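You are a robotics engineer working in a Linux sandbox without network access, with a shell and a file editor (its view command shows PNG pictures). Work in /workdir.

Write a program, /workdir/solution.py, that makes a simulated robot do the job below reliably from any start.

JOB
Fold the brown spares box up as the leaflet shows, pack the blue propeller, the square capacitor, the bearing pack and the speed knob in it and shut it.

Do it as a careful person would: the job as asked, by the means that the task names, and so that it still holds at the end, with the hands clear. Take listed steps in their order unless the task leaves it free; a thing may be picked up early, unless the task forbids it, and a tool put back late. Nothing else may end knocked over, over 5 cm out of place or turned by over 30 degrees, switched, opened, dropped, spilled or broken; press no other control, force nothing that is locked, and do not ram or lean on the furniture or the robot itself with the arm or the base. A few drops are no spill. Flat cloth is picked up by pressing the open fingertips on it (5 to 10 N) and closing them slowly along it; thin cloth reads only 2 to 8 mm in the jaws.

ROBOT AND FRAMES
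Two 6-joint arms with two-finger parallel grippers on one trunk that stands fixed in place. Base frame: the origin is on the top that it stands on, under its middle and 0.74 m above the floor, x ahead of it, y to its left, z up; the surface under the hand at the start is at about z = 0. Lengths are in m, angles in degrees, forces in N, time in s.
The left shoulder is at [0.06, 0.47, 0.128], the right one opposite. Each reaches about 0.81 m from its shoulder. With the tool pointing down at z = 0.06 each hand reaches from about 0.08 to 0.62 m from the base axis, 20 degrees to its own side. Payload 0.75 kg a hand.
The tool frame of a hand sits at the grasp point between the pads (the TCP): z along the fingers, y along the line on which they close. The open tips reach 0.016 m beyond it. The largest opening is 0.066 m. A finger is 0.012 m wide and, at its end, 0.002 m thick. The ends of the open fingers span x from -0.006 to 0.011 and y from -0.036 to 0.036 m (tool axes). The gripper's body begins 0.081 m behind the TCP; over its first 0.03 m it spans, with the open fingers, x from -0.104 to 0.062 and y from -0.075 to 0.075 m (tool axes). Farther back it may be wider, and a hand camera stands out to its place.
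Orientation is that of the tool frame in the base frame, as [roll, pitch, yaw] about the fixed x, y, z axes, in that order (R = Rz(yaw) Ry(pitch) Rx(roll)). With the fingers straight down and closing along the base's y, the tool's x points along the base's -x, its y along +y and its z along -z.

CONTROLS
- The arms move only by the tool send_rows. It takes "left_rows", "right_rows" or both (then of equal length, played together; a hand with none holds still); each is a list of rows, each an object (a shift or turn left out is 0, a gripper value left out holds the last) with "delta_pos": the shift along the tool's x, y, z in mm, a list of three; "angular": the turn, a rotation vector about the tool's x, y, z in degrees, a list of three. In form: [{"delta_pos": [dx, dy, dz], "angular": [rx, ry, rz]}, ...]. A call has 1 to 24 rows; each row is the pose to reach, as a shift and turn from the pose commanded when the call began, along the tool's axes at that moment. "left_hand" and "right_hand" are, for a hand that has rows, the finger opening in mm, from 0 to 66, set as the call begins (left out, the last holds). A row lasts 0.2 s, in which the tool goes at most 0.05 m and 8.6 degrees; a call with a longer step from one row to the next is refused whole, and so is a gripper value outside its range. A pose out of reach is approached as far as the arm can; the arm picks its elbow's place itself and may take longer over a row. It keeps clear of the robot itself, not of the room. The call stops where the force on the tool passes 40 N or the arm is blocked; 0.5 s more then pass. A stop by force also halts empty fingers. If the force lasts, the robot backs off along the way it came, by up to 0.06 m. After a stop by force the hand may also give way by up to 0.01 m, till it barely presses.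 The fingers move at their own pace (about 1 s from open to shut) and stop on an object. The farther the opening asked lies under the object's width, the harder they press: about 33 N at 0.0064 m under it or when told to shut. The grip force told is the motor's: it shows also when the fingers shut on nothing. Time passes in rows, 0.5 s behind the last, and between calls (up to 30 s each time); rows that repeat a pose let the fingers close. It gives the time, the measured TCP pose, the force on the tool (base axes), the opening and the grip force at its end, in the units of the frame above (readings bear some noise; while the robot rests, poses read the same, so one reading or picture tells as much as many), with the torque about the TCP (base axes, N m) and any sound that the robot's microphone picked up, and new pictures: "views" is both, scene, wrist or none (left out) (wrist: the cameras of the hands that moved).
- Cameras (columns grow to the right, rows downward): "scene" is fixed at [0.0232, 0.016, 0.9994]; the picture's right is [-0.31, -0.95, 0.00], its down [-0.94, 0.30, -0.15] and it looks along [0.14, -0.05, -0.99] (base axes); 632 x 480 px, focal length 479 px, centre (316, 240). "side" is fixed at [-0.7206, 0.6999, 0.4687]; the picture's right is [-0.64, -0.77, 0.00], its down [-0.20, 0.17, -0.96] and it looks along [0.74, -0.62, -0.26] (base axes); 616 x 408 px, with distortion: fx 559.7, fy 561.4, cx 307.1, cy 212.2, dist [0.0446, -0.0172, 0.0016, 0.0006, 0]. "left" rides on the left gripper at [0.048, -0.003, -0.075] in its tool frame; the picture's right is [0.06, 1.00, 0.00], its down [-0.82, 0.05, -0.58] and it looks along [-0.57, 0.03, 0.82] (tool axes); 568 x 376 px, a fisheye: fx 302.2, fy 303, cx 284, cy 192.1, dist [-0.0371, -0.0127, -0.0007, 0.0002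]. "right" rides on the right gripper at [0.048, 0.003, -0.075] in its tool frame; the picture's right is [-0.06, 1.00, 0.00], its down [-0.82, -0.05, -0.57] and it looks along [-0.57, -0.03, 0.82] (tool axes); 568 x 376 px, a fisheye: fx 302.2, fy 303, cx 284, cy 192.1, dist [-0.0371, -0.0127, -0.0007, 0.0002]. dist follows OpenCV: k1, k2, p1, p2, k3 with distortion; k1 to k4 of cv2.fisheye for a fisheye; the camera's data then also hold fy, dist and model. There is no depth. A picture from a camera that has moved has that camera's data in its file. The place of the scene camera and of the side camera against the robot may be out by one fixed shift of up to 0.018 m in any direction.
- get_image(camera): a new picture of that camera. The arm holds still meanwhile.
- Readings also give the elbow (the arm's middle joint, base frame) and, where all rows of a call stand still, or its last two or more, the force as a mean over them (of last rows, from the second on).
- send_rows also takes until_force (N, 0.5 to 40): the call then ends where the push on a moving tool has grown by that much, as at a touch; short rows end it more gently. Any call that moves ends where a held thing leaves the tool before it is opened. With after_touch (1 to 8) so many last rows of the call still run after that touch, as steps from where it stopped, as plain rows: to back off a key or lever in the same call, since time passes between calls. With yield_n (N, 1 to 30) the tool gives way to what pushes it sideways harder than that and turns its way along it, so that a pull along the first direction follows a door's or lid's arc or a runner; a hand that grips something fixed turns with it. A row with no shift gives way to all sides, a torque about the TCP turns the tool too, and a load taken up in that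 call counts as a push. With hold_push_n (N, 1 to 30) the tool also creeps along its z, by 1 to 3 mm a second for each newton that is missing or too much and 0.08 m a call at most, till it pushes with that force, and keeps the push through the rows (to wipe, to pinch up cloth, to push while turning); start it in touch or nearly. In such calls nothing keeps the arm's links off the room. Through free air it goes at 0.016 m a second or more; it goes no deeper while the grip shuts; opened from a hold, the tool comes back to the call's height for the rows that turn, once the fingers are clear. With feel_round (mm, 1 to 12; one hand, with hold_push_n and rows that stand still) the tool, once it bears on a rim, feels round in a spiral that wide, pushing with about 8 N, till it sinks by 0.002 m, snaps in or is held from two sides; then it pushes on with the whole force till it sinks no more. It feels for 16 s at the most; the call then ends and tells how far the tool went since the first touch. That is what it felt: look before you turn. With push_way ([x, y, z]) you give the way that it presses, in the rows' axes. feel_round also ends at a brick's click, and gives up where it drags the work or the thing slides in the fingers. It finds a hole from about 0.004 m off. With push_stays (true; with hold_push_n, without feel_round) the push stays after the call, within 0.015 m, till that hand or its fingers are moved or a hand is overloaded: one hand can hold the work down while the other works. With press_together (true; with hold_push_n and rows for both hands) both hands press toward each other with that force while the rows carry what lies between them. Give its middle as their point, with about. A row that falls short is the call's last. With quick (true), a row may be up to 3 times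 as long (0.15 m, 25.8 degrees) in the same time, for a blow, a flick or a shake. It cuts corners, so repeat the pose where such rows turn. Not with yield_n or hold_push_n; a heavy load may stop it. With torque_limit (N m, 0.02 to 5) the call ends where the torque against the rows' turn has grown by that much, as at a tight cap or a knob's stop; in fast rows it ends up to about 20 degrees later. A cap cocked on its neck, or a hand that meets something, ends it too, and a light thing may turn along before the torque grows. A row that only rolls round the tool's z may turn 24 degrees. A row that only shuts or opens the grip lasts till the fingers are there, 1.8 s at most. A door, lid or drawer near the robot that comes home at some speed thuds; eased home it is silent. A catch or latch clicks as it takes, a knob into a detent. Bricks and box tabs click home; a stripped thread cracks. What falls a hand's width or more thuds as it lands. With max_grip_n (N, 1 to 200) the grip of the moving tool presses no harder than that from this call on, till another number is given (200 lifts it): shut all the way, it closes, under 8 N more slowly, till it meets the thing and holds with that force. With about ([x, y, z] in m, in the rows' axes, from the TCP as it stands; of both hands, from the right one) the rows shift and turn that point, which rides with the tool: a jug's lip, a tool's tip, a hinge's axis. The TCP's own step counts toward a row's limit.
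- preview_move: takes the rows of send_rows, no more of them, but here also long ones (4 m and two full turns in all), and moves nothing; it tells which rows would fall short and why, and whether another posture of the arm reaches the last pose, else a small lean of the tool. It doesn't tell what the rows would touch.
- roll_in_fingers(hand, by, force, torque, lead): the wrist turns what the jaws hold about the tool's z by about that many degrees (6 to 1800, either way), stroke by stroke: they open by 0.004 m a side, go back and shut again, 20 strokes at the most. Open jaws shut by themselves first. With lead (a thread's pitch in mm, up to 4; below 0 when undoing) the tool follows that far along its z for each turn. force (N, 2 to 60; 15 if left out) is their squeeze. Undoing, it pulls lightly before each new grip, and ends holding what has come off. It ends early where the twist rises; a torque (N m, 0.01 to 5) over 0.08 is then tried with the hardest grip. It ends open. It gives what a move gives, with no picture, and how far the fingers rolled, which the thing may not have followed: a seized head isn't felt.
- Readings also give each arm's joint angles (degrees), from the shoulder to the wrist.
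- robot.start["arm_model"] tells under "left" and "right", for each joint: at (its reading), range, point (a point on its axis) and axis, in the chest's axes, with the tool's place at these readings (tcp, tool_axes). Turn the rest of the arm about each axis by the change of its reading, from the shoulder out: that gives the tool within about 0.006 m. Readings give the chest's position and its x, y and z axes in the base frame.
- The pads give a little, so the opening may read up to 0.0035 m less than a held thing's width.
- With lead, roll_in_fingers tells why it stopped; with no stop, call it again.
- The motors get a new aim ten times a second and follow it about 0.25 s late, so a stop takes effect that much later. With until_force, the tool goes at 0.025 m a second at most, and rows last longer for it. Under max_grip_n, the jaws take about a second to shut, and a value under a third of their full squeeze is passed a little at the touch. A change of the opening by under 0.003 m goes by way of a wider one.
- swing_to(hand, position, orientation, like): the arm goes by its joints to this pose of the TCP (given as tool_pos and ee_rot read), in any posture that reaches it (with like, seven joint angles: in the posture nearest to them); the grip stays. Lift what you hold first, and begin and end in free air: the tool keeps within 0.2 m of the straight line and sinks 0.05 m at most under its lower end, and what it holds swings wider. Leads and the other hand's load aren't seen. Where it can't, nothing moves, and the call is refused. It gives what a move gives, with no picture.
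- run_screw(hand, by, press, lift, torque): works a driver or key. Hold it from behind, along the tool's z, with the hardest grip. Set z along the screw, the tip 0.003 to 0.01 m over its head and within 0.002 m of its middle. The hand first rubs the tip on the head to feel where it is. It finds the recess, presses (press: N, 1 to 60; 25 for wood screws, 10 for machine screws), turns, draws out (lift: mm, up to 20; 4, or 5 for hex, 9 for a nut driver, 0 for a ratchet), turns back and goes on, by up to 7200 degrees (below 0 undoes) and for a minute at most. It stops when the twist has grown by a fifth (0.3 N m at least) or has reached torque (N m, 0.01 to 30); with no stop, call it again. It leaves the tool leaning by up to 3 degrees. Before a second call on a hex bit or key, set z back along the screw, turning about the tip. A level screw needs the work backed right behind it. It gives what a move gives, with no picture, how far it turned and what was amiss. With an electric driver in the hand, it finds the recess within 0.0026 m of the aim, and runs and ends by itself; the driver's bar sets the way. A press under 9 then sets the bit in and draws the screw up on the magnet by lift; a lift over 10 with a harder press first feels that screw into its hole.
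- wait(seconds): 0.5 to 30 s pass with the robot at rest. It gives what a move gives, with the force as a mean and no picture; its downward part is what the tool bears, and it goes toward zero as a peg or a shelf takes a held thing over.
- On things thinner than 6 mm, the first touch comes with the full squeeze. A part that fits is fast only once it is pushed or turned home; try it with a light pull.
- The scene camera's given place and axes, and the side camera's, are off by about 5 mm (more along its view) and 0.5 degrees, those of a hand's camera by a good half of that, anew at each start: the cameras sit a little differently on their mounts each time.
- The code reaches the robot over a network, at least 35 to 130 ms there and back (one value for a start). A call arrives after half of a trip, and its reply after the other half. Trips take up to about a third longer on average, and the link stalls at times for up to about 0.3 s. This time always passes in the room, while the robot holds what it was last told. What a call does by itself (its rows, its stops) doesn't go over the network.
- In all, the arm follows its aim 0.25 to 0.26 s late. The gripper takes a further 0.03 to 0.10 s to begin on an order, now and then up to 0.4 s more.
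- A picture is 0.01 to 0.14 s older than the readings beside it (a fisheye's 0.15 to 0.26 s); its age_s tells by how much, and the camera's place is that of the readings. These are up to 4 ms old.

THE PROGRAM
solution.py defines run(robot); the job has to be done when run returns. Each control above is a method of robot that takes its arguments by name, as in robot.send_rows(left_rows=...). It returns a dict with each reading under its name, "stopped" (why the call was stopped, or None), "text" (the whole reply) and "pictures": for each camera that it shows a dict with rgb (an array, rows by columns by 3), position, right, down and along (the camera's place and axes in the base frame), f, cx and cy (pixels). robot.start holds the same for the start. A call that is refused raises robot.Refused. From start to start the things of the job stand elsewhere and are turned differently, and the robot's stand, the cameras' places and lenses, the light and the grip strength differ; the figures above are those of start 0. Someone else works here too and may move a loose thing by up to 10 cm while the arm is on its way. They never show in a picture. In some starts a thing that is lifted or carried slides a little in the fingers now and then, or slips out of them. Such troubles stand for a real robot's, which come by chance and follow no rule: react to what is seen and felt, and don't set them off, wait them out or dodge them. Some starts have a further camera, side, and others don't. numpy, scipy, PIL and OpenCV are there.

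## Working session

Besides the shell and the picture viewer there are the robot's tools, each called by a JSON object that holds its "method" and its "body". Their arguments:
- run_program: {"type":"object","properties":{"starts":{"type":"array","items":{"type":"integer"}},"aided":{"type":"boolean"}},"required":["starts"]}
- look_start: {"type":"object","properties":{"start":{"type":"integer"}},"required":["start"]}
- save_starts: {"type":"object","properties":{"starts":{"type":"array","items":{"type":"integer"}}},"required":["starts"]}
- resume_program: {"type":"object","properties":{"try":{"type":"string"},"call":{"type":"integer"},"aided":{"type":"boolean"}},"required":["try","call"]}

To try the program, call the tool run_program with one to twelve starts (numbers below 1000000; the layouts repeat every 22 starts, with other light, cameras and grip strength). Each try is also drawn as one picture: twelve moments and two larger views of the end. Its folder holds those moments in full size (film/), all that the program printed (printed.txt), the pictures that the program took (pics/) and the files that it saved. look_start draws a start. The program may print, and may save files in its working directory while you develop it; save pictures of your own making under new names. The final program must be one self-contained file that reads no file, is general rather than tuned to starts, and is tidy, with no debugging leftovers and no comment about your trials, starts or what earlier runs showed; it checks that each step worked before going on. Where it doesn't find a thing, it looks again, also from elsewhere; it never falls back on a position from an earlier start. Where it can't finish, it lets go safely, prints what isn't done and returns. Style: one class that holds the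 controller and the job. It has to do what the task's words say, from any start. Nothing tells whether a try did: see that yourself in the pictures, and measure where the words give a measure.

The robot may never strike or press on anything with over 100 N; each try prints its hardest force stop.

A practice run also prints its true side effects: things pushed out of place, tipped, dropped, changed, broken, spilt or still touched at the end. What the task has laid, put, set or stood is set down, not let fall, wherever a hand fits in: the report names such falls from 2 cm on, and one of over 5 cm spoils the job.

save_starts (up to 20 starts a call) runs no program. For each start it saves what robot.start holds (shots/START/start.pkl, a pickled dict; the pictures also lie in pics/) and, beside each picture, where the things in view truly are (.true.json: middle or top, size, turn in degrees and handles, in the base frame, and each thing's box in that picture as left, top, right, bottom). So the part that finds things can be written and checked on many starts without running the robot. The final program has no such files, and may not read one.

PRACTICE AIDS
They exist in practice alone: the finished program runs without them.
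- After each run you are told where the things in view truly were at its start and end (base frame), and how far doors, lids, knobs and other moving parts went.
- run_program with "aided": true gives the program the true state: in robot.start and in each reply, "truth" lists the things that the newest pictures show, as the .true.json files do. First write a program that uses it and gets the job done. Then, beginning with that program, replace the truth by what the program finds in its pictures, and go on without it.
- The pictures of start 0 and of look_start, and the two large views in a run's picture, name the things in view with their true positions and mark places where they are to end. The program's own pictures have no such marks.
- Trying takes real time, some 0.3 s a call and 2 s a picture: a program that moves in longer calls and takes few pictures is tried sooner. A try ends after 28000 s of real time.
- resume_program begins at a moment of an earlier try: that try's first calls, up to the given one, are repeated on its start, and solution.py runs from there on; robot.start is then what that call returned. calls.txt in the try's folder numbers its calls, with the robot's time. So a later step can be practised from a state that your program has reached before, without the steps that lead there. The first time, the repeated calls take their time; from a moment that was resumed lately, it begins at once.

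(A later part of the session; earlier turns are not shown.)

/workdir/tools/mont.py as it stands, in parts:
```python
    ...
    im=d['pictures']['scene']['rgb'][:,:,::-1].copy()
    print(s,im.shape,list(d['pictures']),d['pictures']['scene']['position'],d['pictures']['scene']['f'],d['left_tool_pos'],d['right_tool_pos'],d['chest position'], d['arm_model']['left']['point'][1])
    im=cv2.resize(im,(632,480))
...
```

View /workdir/view/a.png

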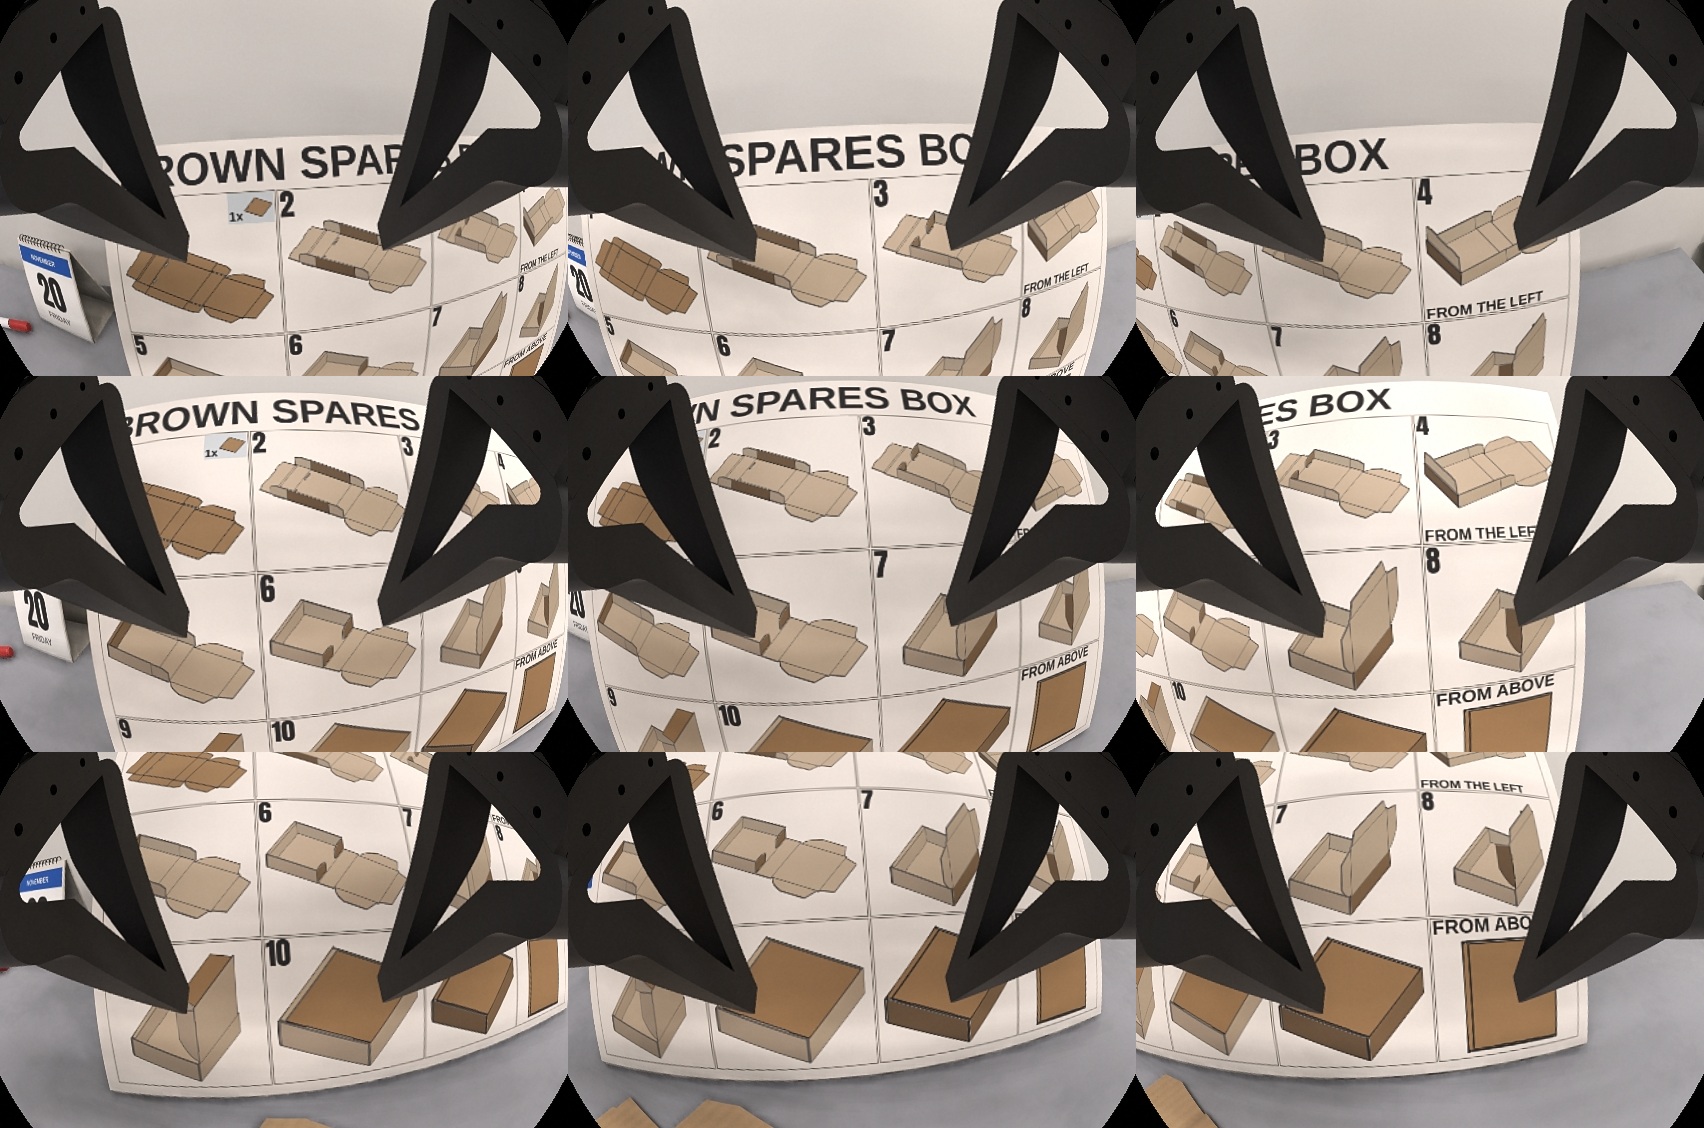

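View /workdir/view/b.png

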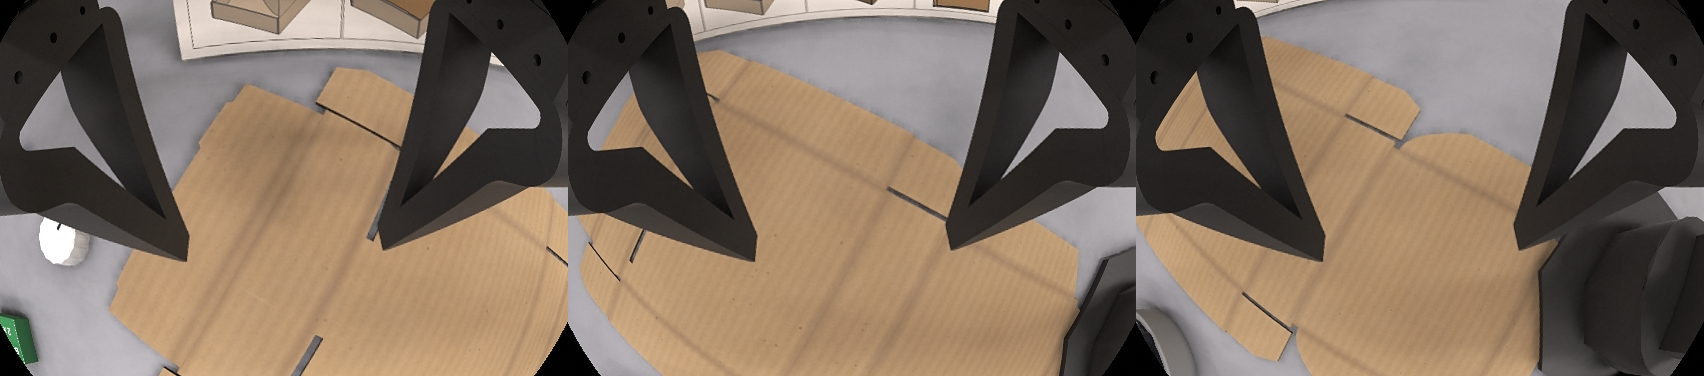

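View /workdir/runs/003_start0/film.png

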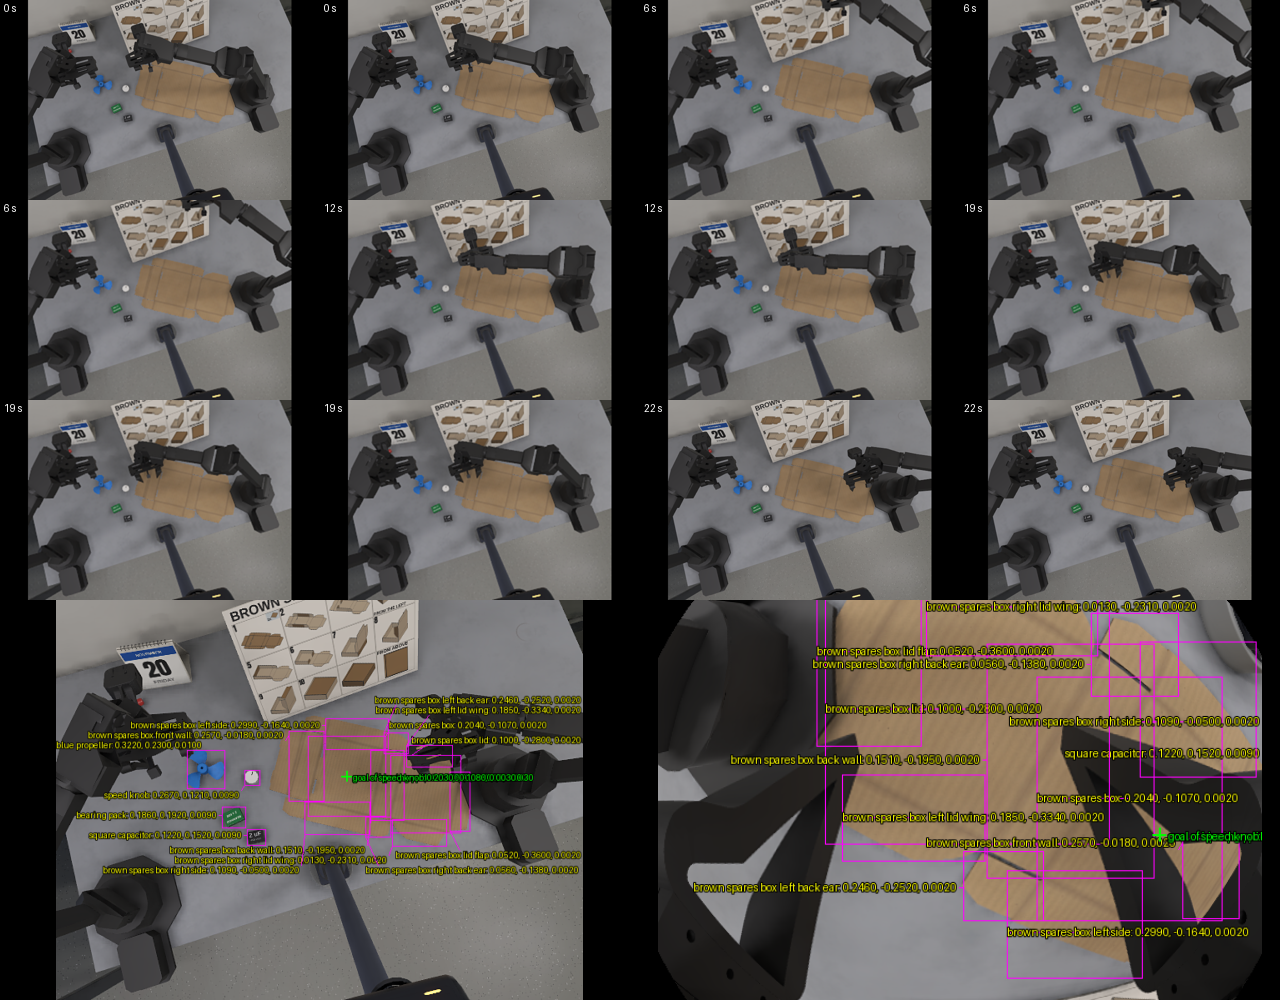

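```bash
cd /workdir && mkdir -p dev
cat > dev/geo.py <<'E'
import numpy as np, cv2
from scipy.spatial.transform import Rotation as Ro
def rot(axis,deg): 
    a=np.asarray(axis,float); return Ro.from_rotvec(a/np.linalg.norm(a)*np.radians(deg)).as_matrix()
X,Y,Z=np.eye(3)
def T(p=(0,0,0),R=np.eye(3)):
    M=np.eye(4);M[:3,:3]=R;M[:3,3]=p;return M
def inv(M): return T(-M[:3,:3].T@M[:3,3],M[:3,:3].T)
def app(M,P): return np.asarray(P)@M[:3,:3].T+M[:3,3]
def campose(c):
    R=np.array([c['right'],c['down'],c['along']]).T
    u,_,v=np.linalg.svd(R); return T(c['position'],u@v)
def proj(c,P):
    P=np.asarray(P,float);x,y,z=P[...,0],P[...,1],P[...,2]
    m=c.get('model')
    if m=='fisheye':
        r=np.hypot(x,y)+1e-12;t=np.arctan2(r,z);k=c['dist'];t2=t*t
        s=t*(1+t2*(k[0]+t2*(k[1]+t2*(k[2]+t2*k[3]))))/r;a,b=x*s,y*s
    else:
        a,b=x/z,y/z
        if 'dist' in c:
            k1,k2,p1,p2,k3=c['dist'];r2=a*a+b*b;s=1+r2*(k1+r2*(k2+r2*k3))
            a,b=a*s+2*p1*a*b+p2*(r2+2*a*a),b*s+p1*(r2+2*b*b)+2*p2*a*b
    return np.stack([c['f']*a+c['cx'],c.get('fy',c['f'])*b+c['cy']],-1)
def rectify(c,Tcb,x0,x1,y0,y1,res,z=0.003):
    xs,ys=np.meshgrid(np.arange(x0,x1,res),np.arange(y0,y1,res))
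    uv=proj(c,app(Tcb,np.stack([xs,ys,xs*0+z],-1))).astype(np.float32)
    return cv2.remap(c['rgb'],uv[...,0],uv[...,1],cv2.INTER_CUBIC)
def tool(r,h): return T(r[h+'_tool_pos'],Ro.from_euler('xyz',r[h+'_ee_rot'],degrees=True).as_matrix())
E
cat > tools/outline.py <<'E'
import sys;sys.path.insert(0,'/workdir/dev')
from geo import *
import pickle,json
ims=[]
for s in [12,2,13,3,11,14,9,15,1,6,8]:
    d=pickle.load(open(f'shots/{s}/start.pkl','rb'));c=d['pictures']['scene']
    b=json.load(open(f'shots/{s}/pics/000_scene.true.json'))['things'][0]
    B=T([*b['centre'][:2],0],rot(Z,b['yaw']))
    im=rectify(c,inv(campose(c))@B,-.17,.17,-.22,.35,.0005).astype(np.float32)
    ch=np.clip((im[...,0]-im[...,2])/(im.sum(2)+20),0,1)
    ch=ch-np.median(ch[:20]);ch=np.clip(ch/np.median(ch[400:500,300:400]),0,1.2).astype(np.float32)
    if not ims: ref=ch;W=np.eye(2,3,dtype=np.float32)
    else:
        W=np.eye(2,3,dtype=np.float32)
        for g in (61,21,5):
            _,W=cv2.findTransformECC(ref,ch,W,cv2.MOTION_AFFINE if g==5 else cv2.MOTION_EUCLIDEAN,(3,100,1e-6),None,g)
    print(s,W.round(4).ravel(), (W@[340,440,1]-[340,440])/2)
    im=cv2.warpAffine(im,W,im.shape[1::-1],flags=cv2.INTER_CUBIC|cv2.WARP_INVERSE_MAP)
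    ims.append(im/np.median(im[400:500,300:400].reshape(-1,3),0)*[200,160,110])
im=np.clip(np.median(ims,0),0,255).astype(np.uint8)
cv2.imwrite('view/a.png',cv2.resize(im.transpose(1,0,2)[:,:,::-1],None,fx=1.5,fy=1.5))
E
python3 tools/outline.py
```

```text
12 [1. 0. 0. 0. 1. 0.] [0. 0.]
2 [ 9.99500e-01 -1.51000e-02  1.91090e+00  6.40000e-03  9.99600e-01
  1.02681e+01] [-2.46880067  6.13458083]
13 [ 1.00490e+00  6.30000e-03 -3.51703e+01 -1.15000e-02  1.00360e+00
  2.73576e+01] [-15.35889944  12.52691658]
3 [ 1.01780e+00 -3.30000e-03 -9.41390e+00 -2.47000e-02  1.00040e+00
  4.64566e+01] [-2.40648175 19.1243852 ]
11 [ 9.98000e-01 -6.20000e-03 -1.96255e+01 -2.10000e-03  9.97600e-01
  7.57170e+00] [-11.50747295   2.88869062]
14 [ 9.99500e-01 -9.00000e-04 -2.05549e+01 -3.10000e-03  1.00270e+00
 -3.06000e-01] [-10.56037731  -0.08192471]
9 [ 9.9750e-01  5.0000e-04  1.1370e-01 -1.3000e-02  9.9620e-01  1.5652e+01] [-0.25003868  4.77435077]
15 [ 1.00170e+00  3.80000e-03 -1.83785e+01 -1.14000e-02  1.00680e+00
  6.98450e+00] [-8.06065759  3.05658397]
1 [ 1.00220e+00  1.22000e-02 -1.80352e+01 -9.20000e-03  1.00000e+00
 -5.09700e+00] [-5.95112886 -4.11920216]
6 [ 1.01370e+00 -3.80000e-03  2.20110e+00 -6.80000e-03  1.00400e+00
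  1.61062e+01] [2.58533684 7.79293187]
8 [ 1.0057e+00  1.6000e-03 -3.7936e+01  1.4300e-02  1.0048e+00 -2.9612e+00] [-17.6581136   2.0035265]
```

View /workdir/view/a.png

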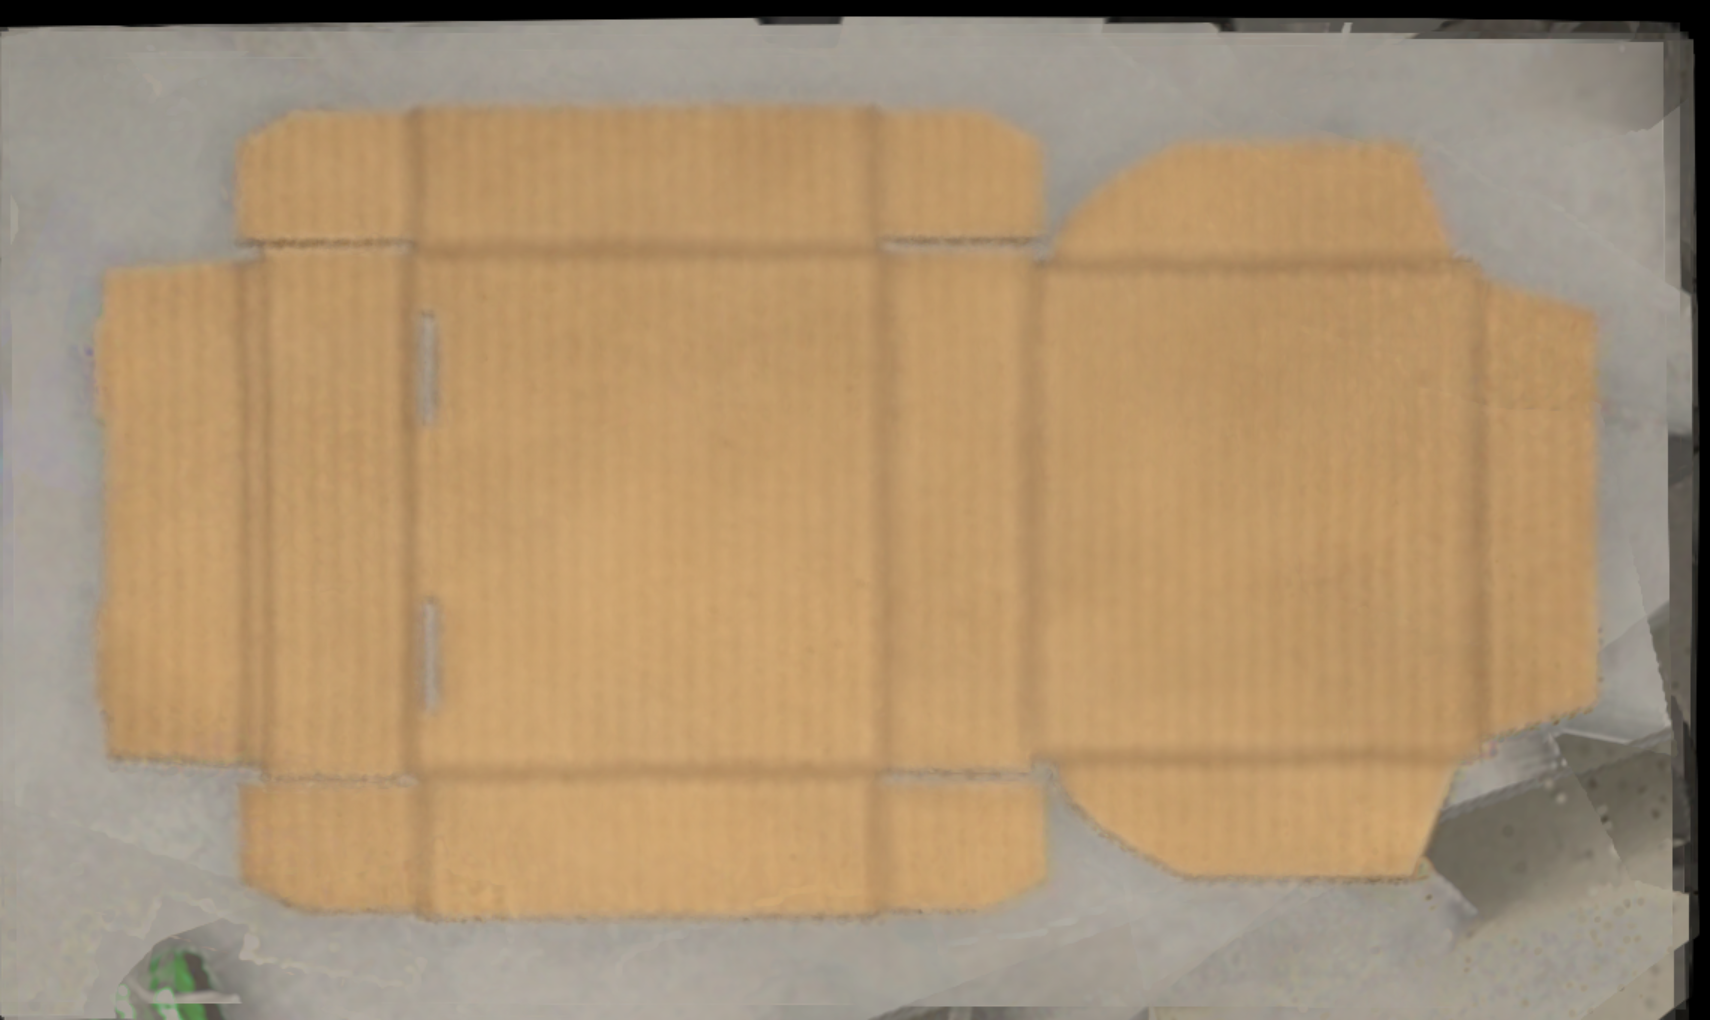

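```bash
cd /workdir && cat > dev/ctl.py <<'E'
from geo import *
import pickle
np.set_printoptions(precision=1,suppress=True,linewidth=200)
H=('left','right')
DOWN=np.diag([-1.,1,-1])
def frame(z,y):
    z=np.asarray(z,float);z=z/np.linalg.norm(z);y=np.asarray(y,float);y=y-z*(y@z);y/=np.linalg.norm(y)
    return np.array([np.cross(y,z),y,z]).T
def lerp(A,B,t):
    w=Ro.from_matrix(A[:3,:3].T@B[:3,:3]).as_rotvec()
    return T(A[:3,3]*(1-t)+B[:3,3]*t,A[:3,:3]@Ro.from_rotvec(w*t).as_matrix())
def gap(A,B): return np.linalg.norm(A[:3,3]-B[:3,3]),np.degrees(Ro.from_matrix(A[:3,:3].T@B[:3,:3]).magnitude())
class Kin:
    J=[0,1,3,4,5,6]
    def __init__(s,start,h):
        m=start['arm_model'][h];c=np.array(start['chest position'])
        s.at=np.array(m['at'])[s.J];s.rng=np.array(m['range'])[s.J];s.pt=np.array(m['point'])[s.J]+c;s.ax=np.array(m['axis'])[s.J]
        s.ax/=np.linalg.norm(s.ax,axis=1)[:,None]
        u,_,v=np.linalg.svd(np.array(m['tool_axes']).T);s.T0=T(np.array(m['tcp'])+c,u@v)
    def fk(s,q,full=False):
        M=np.eye(4);P=[];A=[]
        for i in range(6):
            P.append(app(M,s.pt[i]));A.append(M[:3,:3]@s.ax[i])
            R=rot(s.ax[i],q[i]-s.at[i]);M=M@T(s.pt[i]-R@s.pt[i],R)
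        return (M@s.T0,np.array(P),np.array(A)) if full else M@s.T0
    def jac(s,q):
        M,P,A=s.fk(q,True);return np.vstack([np.cross(A,M[:3,3]-P).T,A.T])
    def ik(s,G,q):
        q=np.array(q,float)
        for _ in range(60):
            M=s.fk(q);e=np.r_[G[:3,3]-M[:3,3],Ro.from_matrix(G[:3,:3]@M[:3,:3].T).as_rotvec()]
            if np.abs(e).max()<1e-5:break
            J=s.jac(q);d=np.degrees(np.linalg.solve(J.T@J+1e-5*np.eye(6),J.T@e));q+=d*min(1,15/np.abs(d).max())
        return q
class Ctl:
    def __init__(s,robot):
        s.robot=robot;s.r=robot.start;s.cmd={h:tool(s.r,h) for h in H};s.log=[];s.truth={};s.note(s.r)
    def note(s,r):
        s.r=r
        for t in r.get('truth',[]) or []: s.truth[t['name'].replace('brown spares ','').replace('box ','')]=dict(t,time=r.get('time'))
        s.log.append(dict(r=r,cmd=dict(s.cmd)))
    def save(s): pickle.dump(s.log,open('log.pkl','wb'))
    def go(s,v=0.15,w=35,hold=0,grip={},**kw):
        paths={h:kw.pop(h) for h in H if h in kw}
        for h in grip: paths.setdefault(h,s.cmd[h])
        paths={h:[s.cmd[h]]+([p] if isinstance(p,np.ndarray) else list(p)) for h,p in paths.items()}
        m=max(map(len,paths.values()))
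        for p in paths.values(): p+= [p[-1]]*(m-len(p))
        rows={h:[] for h in paths}
        for i in range(1,m):
            g=np.array([gap(p[i-1],p[i]) for p in paths.values()]).max(0)
            n=max(1,int(np.ceil(max(g[0]/(v*.2),g[1]/(w*.2)))))
            for h,p in paths.items(): rows[h]+=[lerp(p[i-1],p[i],(k+1)/n) for k in range(n)]
        for h in rows: rows[h]+=[rows[h][-1]]*hold
        N=len(next(iter(rows.values())));views=kw.pop('views',None)
        for a in range(0,N,24):
            args=dict(kw)
            for h in rows:
                D=[inv(s.cmd[h])@M for M in rows[h][a:a+24]]
                args[h+'_rows']=[{'delta_pos':(d[:3,3]*1000).tolist(),'angular':Ro.from_matrix(d[:3,:3]).as_rotvec(degrees=True).tolist()} for d in D]
                if h in grip and a==0: args[h+'_hand']=grip[h]
            if views and a+24>=N: args['views']=views
            r=s.robot.send_rows(**args)
            for h in rows: s.cmd[h]=rows[h][a:a+24][-1]
            s.note(r)
            extra=[l for l in r['text'].split('\n') if not l.startswith(('left_','right_','time','chest','left joints','right joints'))]
            if extra: print('   TEXT',extra)
            if r['stopped']:
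                print('STOPPED',r['stopped'])
                for h in rows: s.cmd[h]=tool(r,h)
                break
        return r
    def pic(s,cam):
        r=s.robot.get_image(camera=cam);r={**s.r,**r};s.note(r);return r['pictures'][cam]
    def show(s,h,tag='',B=np.eye(4)):
        M=inv(B)@tool(s.r,h);C=inv(B)@s.cmd[h]
        print(f"{len(s.log)-1} t={s.r['time']:.1f} {tag} {h} cmd",C[:3,3]*1000,'err',(M[:3,3]-C[:3,3])*1000,'F',B[:3,:3].T@s.r[h+'_ft_force'],'w',round(s.r[h+'_width']*1000,1))
    def box(s):
        b=s.truth['box'];return T([*b['centre'][:2],0],rot(Z,b['yaw']))
    def ang(s):
        b=s.truth['box']
        print('    box',b['centre'],b['yaw'],b['tilt'],{k:t['now'] for k,t in s.truth.items() if 'now' in t and abs(t['now'])>.5 and t['time']==s.r.get('time')})
E
cat > solution.py <<'E'
import sys;sys.path.insert(0,'/workdir/dev')
from ctl import *
def run(robot):
    c=Ctl(robot);B=c.box();rng=np.random.default_rng(0)
    r=robot.get_image(camera='scene');print(r.keys(),r['text'])
    for h,sg in (('right',-1),('left',1)):
        home=c.cmd[h];K=Kin(robot.start,h);n=0
        while n<24:
            p=np.array([rng.uniform(.16,.33),sg*rng.uniform(-.1,.2),rng.uniform(.04,.16)])
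            az=rng.uniform(0,360);R=rot([np.cos(np.radians(az)),np.sin(np.radians(az)),0],rng.uniform(0,45))@rot(Z,-sg*70+rng.uniform(-110,110))@DOWN
            G=T(p,R);q=K.ik(G,K.at)
            cam=app(G,[.048,0,-.075]);d=R@[-.57,0,.82]
            if d[2]>-.6 or (q<K.rng[:,0]+8).any() or (q>K.rng[:,1]-8).any() or q[4]<20 or app(G,[0,0,-.12])[0]<.17: continue
            hit=app(inv(B),cam-d*cam[2]/d[2])
            if abs(hit[0])>.13 or not -.17<hit[1]<.25: continue
            c.go(**{h:[T(p+[0,0,.04],R),G] if n==0 else G},views='wrist');c.show(h);n+=1
        c.go(**{h:home})
    c.save()
E
```

```text
(no output)
```

{"method": "run_program", "body": {"starts": [2,12], "aided": true}}

```text
start 2: the program ran to its end; ended at 147 s after 51 calls; force stops 0; side effects: none; picture: runs/004_start2/film.png
truly, at the start (base frame, m): brown spares box middle [0.233, -0.007, 0.002], turned -15.0 degrees; blue propeller middle [0.119, -0.202, 0.011], turned 91.0 degrees; brown spares box inside top [0.233, -0.006, 0.003], turned -15.0 degrees; square capacitor middle [0.235, -0.353, 0.009], turned -11.0 degrees; bearing pack middle [0.166, -0.294, 0.009], turned 126.0 degrees; speed knob middle [0.279, -0.294, 0.009], turned 113.0 degrees; brown spares box lid flap middle [0.307, 0.278, 0.002], turned to 0.0 degrees (shut 90.0, open 0.0); brown spares box inner wall middle [0.193, -0.16, 0.002], turned to -0.0 degrees (shut 90.0, open 0.0); brown spares box right front ear middle [0.313, -0.137, 0.002], turned to -0.0 degrees (shut 90.0, open 0.0); brown spares box wall top middle [0.2, -0.134, 0.002], turned to -0.0 degrees (shut 90.0, open 0.0); brown spares box front wall middle [0.206, -0.107, 0.002], turned to -0.0 degrees (shut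 90.0, open 0.0); brown spares box lid middle [0.283, 0.188, 0.002], turned to -0.0 degrees (shut 90.0, open 0.0); brown spares box right lid wing middle [0.381, 0.165, 0.002], turned to 0.0 degrees (shut 90.0, open 0.0); brown spares box left lid wing middle [0.187, 0.216, 0.002], turned to 0.0 degrees (shut 90.0, open 0.0)
truly, at the end (base frame, m): brown spares box middle [0.233, -0.007, 0.002], turned -15.0 degrees; blue propeller middle [0.119, -0.202, 0.011], turned 91.0 degrees; brown spares box inside top [0.233, -0.006, 0.003], turned -15.0 degrees; square capacitor middle [0.235, -0.353, 0.009], turned -11.0 degrees; bearing pack middle [0.166, -0.294, 0.009], turned 126.0 degrees; speed knob middle [0.279, -0.294, 0.009], turned 113.0 degrees; brown spares box left lid wing middle [0.187, 0.216, 0.002], turned to 0.0 degrees (shut 90.0, open 0.0); brown spares box lid flap middle [0.307, 0.278, 0.002], turned to 0.0 degrees (shut 90.0, open 0.0); brown spares box lid middle [0.283, 0.188, 0.002], turned to -0.0 degrees (shut 90.0, open 0.0); brown spares box left back ear middle [0.152, 0.12, 0.002], turned to 0.0 degrees (shut 90.0, open 0.0); brown spares box back wall middle [0.259, 0.093, 0.002], turned to -0.0 degrees (shut 90.0, open 0.0); brown spares box right lid wing middle [0.381, 0.165, 0.002], turned to 0.0 degrees (shut 90.0, open 0.0); leaflet middle [-0.168, 0.135, 0.133], turned 87.0 degrees; brown spares box left side middle [0.125, 0.021, 0.002], turned to 0.0 degrees (shut 90.0, open 0.0); desk calendar middle [-0.26, -0.31, 0.065], turned 82.0 degrees; brown spares box right back ear middle [0.365, 0.064, 0.002], turned to 0.0 degrees (shut 90.0, open 0.0)
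truly, parts that move: brown spares box lid flap turns from 90 (shut) to 0 (open) degrees: 0 at the start, 0 to 0 on the way, 0 at the end; brown spares box inner wall turns from 90 (shut) to 0 (open) degrees: -0 at the start, -0 to -0 on the way, -0 at the end; brown spares box right front ear turns from 90 (shut) to 0 (open) degrees: -0 at the start, -0 to -0 on the way, -0 at the end; brown spares box wall top turns from 90 (shut) to 0 (open) degrees: -0 at the start, -0 to -0 on the way, -0 at the end; brown spares box front wall turns from 90 (shut) to 0 (open) degrees: -0 at the start, -0 to -0 on the way, -0 at the end; brown spares box lid turns from 90 (shut) to 0 (open) degrees: -0 at the start, -0 to -0 on the way, -0 at the end; brown spares box right lid wing turns from 90 (shut) to 0 (open) degrees: 0 at the start, 0 to 0 on the way, 0 at the end; brown spares box left lid wing turns from 90 (shut) to 0 (open) degrees: 0 at the start, 0 to 0 on the way, 0 at the end
 left cmd [299.7  75.5  97.2] err [-1.6  4.  -4. ] F [-4.   5.5  0. ] w 66.0
32 t=87.8  left cmd [199.5 124.6 117.2] err [ 5.4  0.5 -7.2] F [ 2.7 -5.   0.8] w 66.0
33 t=90.1  left cmd [302.3 127.3 123. ] err [-1.6  2.2 -4. ] F [-3.2  6.8 -1.1] w 66.0
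   TEXT ['left hand out of reach, approached as far as the arm can: row 11 (row 11: joint 5 at its end (1 is at the shoulder); short by 0.006 m and 3.0 degrees)']
34 t=93.1  left cmd [287.2 -74.   91.1] err [  7.2 115.1  12.9] F [-4.3 10.6 -1.3] w 66.0
   TEXT ['left hand out of reach, approached as far as the arm can: row 1 (row 1: joint 5 at its end (1 is at the shoulder); short by 0.008 m and 3.0 degrees)']
35 t=94.4  left cmd [327.2 151.1 133.4] err [ -27.3 -111.4  -30.5] F [ 1.  -2.6  0.8] w 66.0
   TEXT ['left hand out of reach, approached as far as the arm can: row 1 (row 1: joint 5 at its end (1 is at the shoulder); short by 0.011 m and 6.0 degrees)']
36 t=95.3  left cmd [199.  108.6 123.5] err [100.6 -69.3 -21. ] F [ 1.1 -3.7  1.2] w 66.0
37 t=99.6  left cmd [250.3 152.4  98.4] err [ 121.  -111.7   -7.5] F [ 3.9 -6.6 -0.8] w 66.0
38 t=103.1  left cmd [281.  153.2 121.3] err [ 105.2 -125.1    7.6] F [-6.6  8.4 -1.9] w 66.0
   TEXT ['left hand out of reach, approached as far as the arm can: row 5 (row 5: the arm is stretched; short by 0.004 m and 2.0 degrees)']
39 t=104.8  left cmd [319.2  16.3  59.8] err [ 59.2 -24.3  56. ] F [ 1.9 -2.3  0.2] w 66.0
40 t=106.9  left cmd [193.7  90.9 134.7] err [ 36.5 -85.4  44.7] F [ 2.3 -6.1  0.8] w 66.0
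41 t=108.8  left cmd [246.  144.7  66. ] err [ -12.7 -117.9   18.9] F [-3.9  4.8 -0.1] w 66.0
42 t=112.7  left cmd [221.4  73.1 103.3] err [ 45.4 -79.7  49.3] F [ 3.9 -3.7 -1.1] w 66.0
43 t=116.0  left cmd [254.9  16.2 114.9] err [ 71.8 -22.9  65.2] F [-3.4  5.2  0.1] w 66.0
44 t=121.2  left cmd [252.8  83.7 113.3] err [ 29.5 -60.3  32.8] F [ 3.9 -4.  -1.2] w 66.0
45 t=126.7  left cmd [232.8 152.9  49.8] err [  -9.  -141.    26.1] F [-0.4  0.5  2.2] w 66.0
46 t=132.0  left cmd [262.7  54.5 139.9] err [ 43.8 -25.   36.3] F [ 3.5 -4.9  0.9] w 66.0
47 t=135.1  left cmd [234.7 132.1 100.1] err [  -2.8 -100.4   24.2] F [-1.7  1.5  0.5] w 66.0
48 t=138.2  left cmd [281.9  45.4 159.9] err [40.5  5.4 33.1] F [-2.3  6.2 -2. ] w 66.0
49 t=142.6  left cmd [185.9 -40.2  91.9] err [132.6 -55.5 128.8] F [ 1.6 -1.7  1.7] w 66.0
   TEXT ["left hand out of reach, approached as far as the arm can: row 16 (row 16: the arm would meet the robot's body; short by 0.012 m and 0.0 degrees)"]

start 12: the program ran to its end; ended at 144 s after 51 calls; force stops 0; side effects: none; picture: runs/004_start12/film.png
truly, at the start (base frame, m): brown spares box middle [0.237, 0.032, 0.002], turned -20.0 degrees; blue propeller middle [0.298, -0.312, 0.01], turned -142.0 degrees; brown spares box inside top [0.237, 0.034, 0.003], turned -20.0 degrees; square capacitor middle [0.099, -0.192, 0.009], turned -141.0 degrees; bearing pack middle [0.175, -0.362, 0.009], turned -109.0 degrees; speed knob middle [0.016, -0.231, 0.009], turned 165.0 degrees; brown spares box lid flap middle [0.337, 0.31, 0.002], turned to 0.0 degrees (shut 90.0, open 0.0); brown spares box lid middle [0.305, 0.222, 0.002], turned to 0.0 degrees (shut 90.0, open 0.0); brown spares box right lid wing middle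 [0.401, 0.19, 0.002], turned to 0.0 degrees (shut 90.0, open 0.0); brown spares box left lid wing middle [0.212, 0.259, 0.002], turned to 0.0 degrees (shut 90.0, open 0.0); brown spares box right front ear middle [0.305, -0.104, 0.002], turned to -0.0 degrees (shut 90.0, open 0.0); brown spares box inner wall middle [0.183, -0.116, 0.002], turned to 0.0 degrees (shut 90.0, open 0.0)
truly, at the end (base frame, m): brown spares box middle [0.237, 0.032, 0.002], turned -20.0 degrees; blue propeller middle [0.298, -0.312, 0.01], turned -142.0 degrees; brown spares box inside top [0.237, 0.034, 0.003], turned -20.0 degrees; square capacitor middle [0.099, -0.192, 0.009], turned -141.0 degrees; bearing pack middle [0.175, -0.362, 0.009], turned -109.0 degrees; speed knob middle [0.016, -0.231, 0.009], turned 165.0 degrees; brown spares box left lid wing middle [0.212, 0.259, 0.002], turned to 0.0 degrees (shut 90.0, open 0.0); brown spares box left back ear middle [0.168, 0.167, 0.002], turned to 0.0 degrees (shut 90.0, open 0.0); brown spares box lid middle [0.305, 0.222, 0.002], turned to 0.0 degrees (shut 90.0, open 0.0); brown spares box lid flap middle [0.337, 0.31, 0.002], turned to 0.0 degrees (shut 90.0, open 0.0); brown spares box back wall middle [0.272, 0.13, 0.002], turned to -0.0 degrees (shut 90.0, open 0.0); brown spares box left side middle [0.133, 0.07, 0.002], turned to 0.0 degrees (shut 90.0, open 0.0); brown spares box right lid wing middle [0.401, 0.19, 0.002], turned to 0.0 degrees (shut 90.0, open 0.0); brown spares box right back ear middle [0.376, 0.091, 0.002], turned to 0.0 degrees (shut 90.0, open 0.0); brown spares box left front ear middle [0.097, -0.029, 0.002], turned to -0.0 degrees (shut 90.0, open 0.0); brown spares box right side middle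 [0.341, -0.005, 0.002], turned to 0.0 degrees (shut 90.0, open 0.0)
truly, parts that move: brown spares box lid flap turns from 90 (shut) to 0 (open) degrees: 0 at the start, 0 to 0 on the way, 0 at the end; brown spares box lid turns from 90 (shut) to 0 (open) degrees: 0 at the start, 0 to 0 on the way, 0 at the end; brown spares box right lid wing turns from 90 (shut) to 0 (open) degrees: 0 at the start, 0 to 0 on the way, 0 at the end; brown spares box left lid wing turns from 90 (shut) to 0 (open) degrees: 0 at the start, 0 to 0 on the way, 0 at the end; brown spares box right front ear turns from 90 (shut) to 0 (open) degrees: -0 at the start, -0 to -0 on the way, -0 at the end; brown spares box inner wall turns from 90 (shut) to 0 (open) degrees: 0 at the start, 0 to 0 on the way, 0 at the end; brown spares box wall top turns from 90 (shut) to 0 (open) degrees: -0 at the start, -0 to -0 on the way, -0 at the end; brown spares box front wall turns from 90 (shut) to 0 (open) degrees: -0 at the start, -0 to -0 on the way, -0 at the end
out of reach, approached as far as the arm can: row 11 (row 11: joint 5 at its end (1 is at the shoulder); short by 0.006 m and 3.0 degrees)']
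31 t=83.6  left cmd [287.2 -74.   91.1] err [  9.2 114.7  12.4] F [-5.5 10.8 -1.8] w 66.0
   TEXT ['left hand out of reach, approached as far as the arm can: row 1 (row 1: joint 5 at its end (1 is at the shoulder); short by 0.008 m and 3.0 degrees)']
32 t=84.4  left cmd [327.2 151.1 133.4] err [ -25.3 -111.7  -30.9] F [-5.5 10.8 -1.7] w 66.0
   TEXT ['left hand out of reach, approached as far as the arm can: row 1 (row 1: joint 5 at its end (1 is at the shoulder); short by 0.01 m and 6.0 degrees)']
33 t=85.3  left cmd [199.  108.6 123.5] err [101.9 -69.6 -21.1] F [-2.7  6.2 -1.6] w 66.0
34 t=89.6  left cmd [250.3 152.4  98.4] err [ 121.4 -111.7   -7.8] F [ 3.4 -5.8 -0.4] w 66.0
35 t=93.0  left cmd [281.  153.2 121.3] err [ 105.8 -124.8    7.7] F [-7.   7.3 -1. ] w 66.0
   TEXT ['left hand out of reach, approached as far as the arm can: row 5 (row 5: the arm is stretched; short by 0.005 m and 3.0 degrees)']
36 t=94.8  left cmd [319.2  16.3  59.8] err [ 59.5 -22.7  55.8] F [-1.2  2.9  1.5] w 66.0
37 t=97.1  left cmd [193.7  90.9 134.7] err [ 37.3 -85.5  45.3] F [ 1.5 -5.7  0.8] w 66.0
38 t=98.9  left cmd [246.  144.7  66. ] err [ -11.5 -118.9   20. ] F [-3.6  5.2 -0.1] w 66.0
39 t=100.8  left cmd [171.5 132.  138.5] err [  16.4 -116.1   34.4] F [ 2.5 -4.9  0.2] w 66.0
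40 t=104.0  left cmd [221.4  73.1 103.3] err [ 40.  -78.2  55.6] F [-2.3  3.2  0.7] w 66.0
41 t=107.3  left cmd [254.9  16.2 114.9] err [ 71.9 -22.9  66.1] F [-2.7  5.4 -0.4] w 66.0
42 t=112.5  left cmd [252.8  83.7 113.3] err [ 28.8 -60.7  32.3] F [ 4.4 -4.1 -1. ] w 66.0
43 t=117.9  left cmd [232.8 152.9  49.8] err [  -8.7 -142.1   25.7] F [-0.5  4.5  0.2] w 66.0
44 t=123.2  left cmd [262.7  54.5 139.9] err [ 43.6 -25.1  35.4] F [ 3.5 -5.1  0.7] w 66.0
45 t=126.2  left cmd [234.7 132.1 100.1] err [  -2.5 -102.    26.1] F [-1.3  0.6  1. ] w 66.0
46 t=129.2  left cmd [281.9  45.4 159.9] err [40.4  5.1 34.3] F [-2.8  6.4 -1.7] w 66.0
47 t=133.5  left cmd [185.9 -40.2  91.9] err [134.9 -54.4 126.7] F [ 1.9 -2.5  1.2] w 66.0
48 t=138.4  left cmd [307.6  -5.2 101. ] err [72.6  3.1 53.4] F [ 2.4 -5.3 -2.3] w 66.0
49 t=141.2  left cmd [207.7 119.2 108.2] err [  17.1 -103.    33.6] F [-1.7  3.6 -1.3] w 66.0
   TEXT ["left hand out of reach, approached as far as the arm can: row 11 (row 11: the arm would meet the robot's body; short by 0.004 m and 1.0 degrees)"]
```

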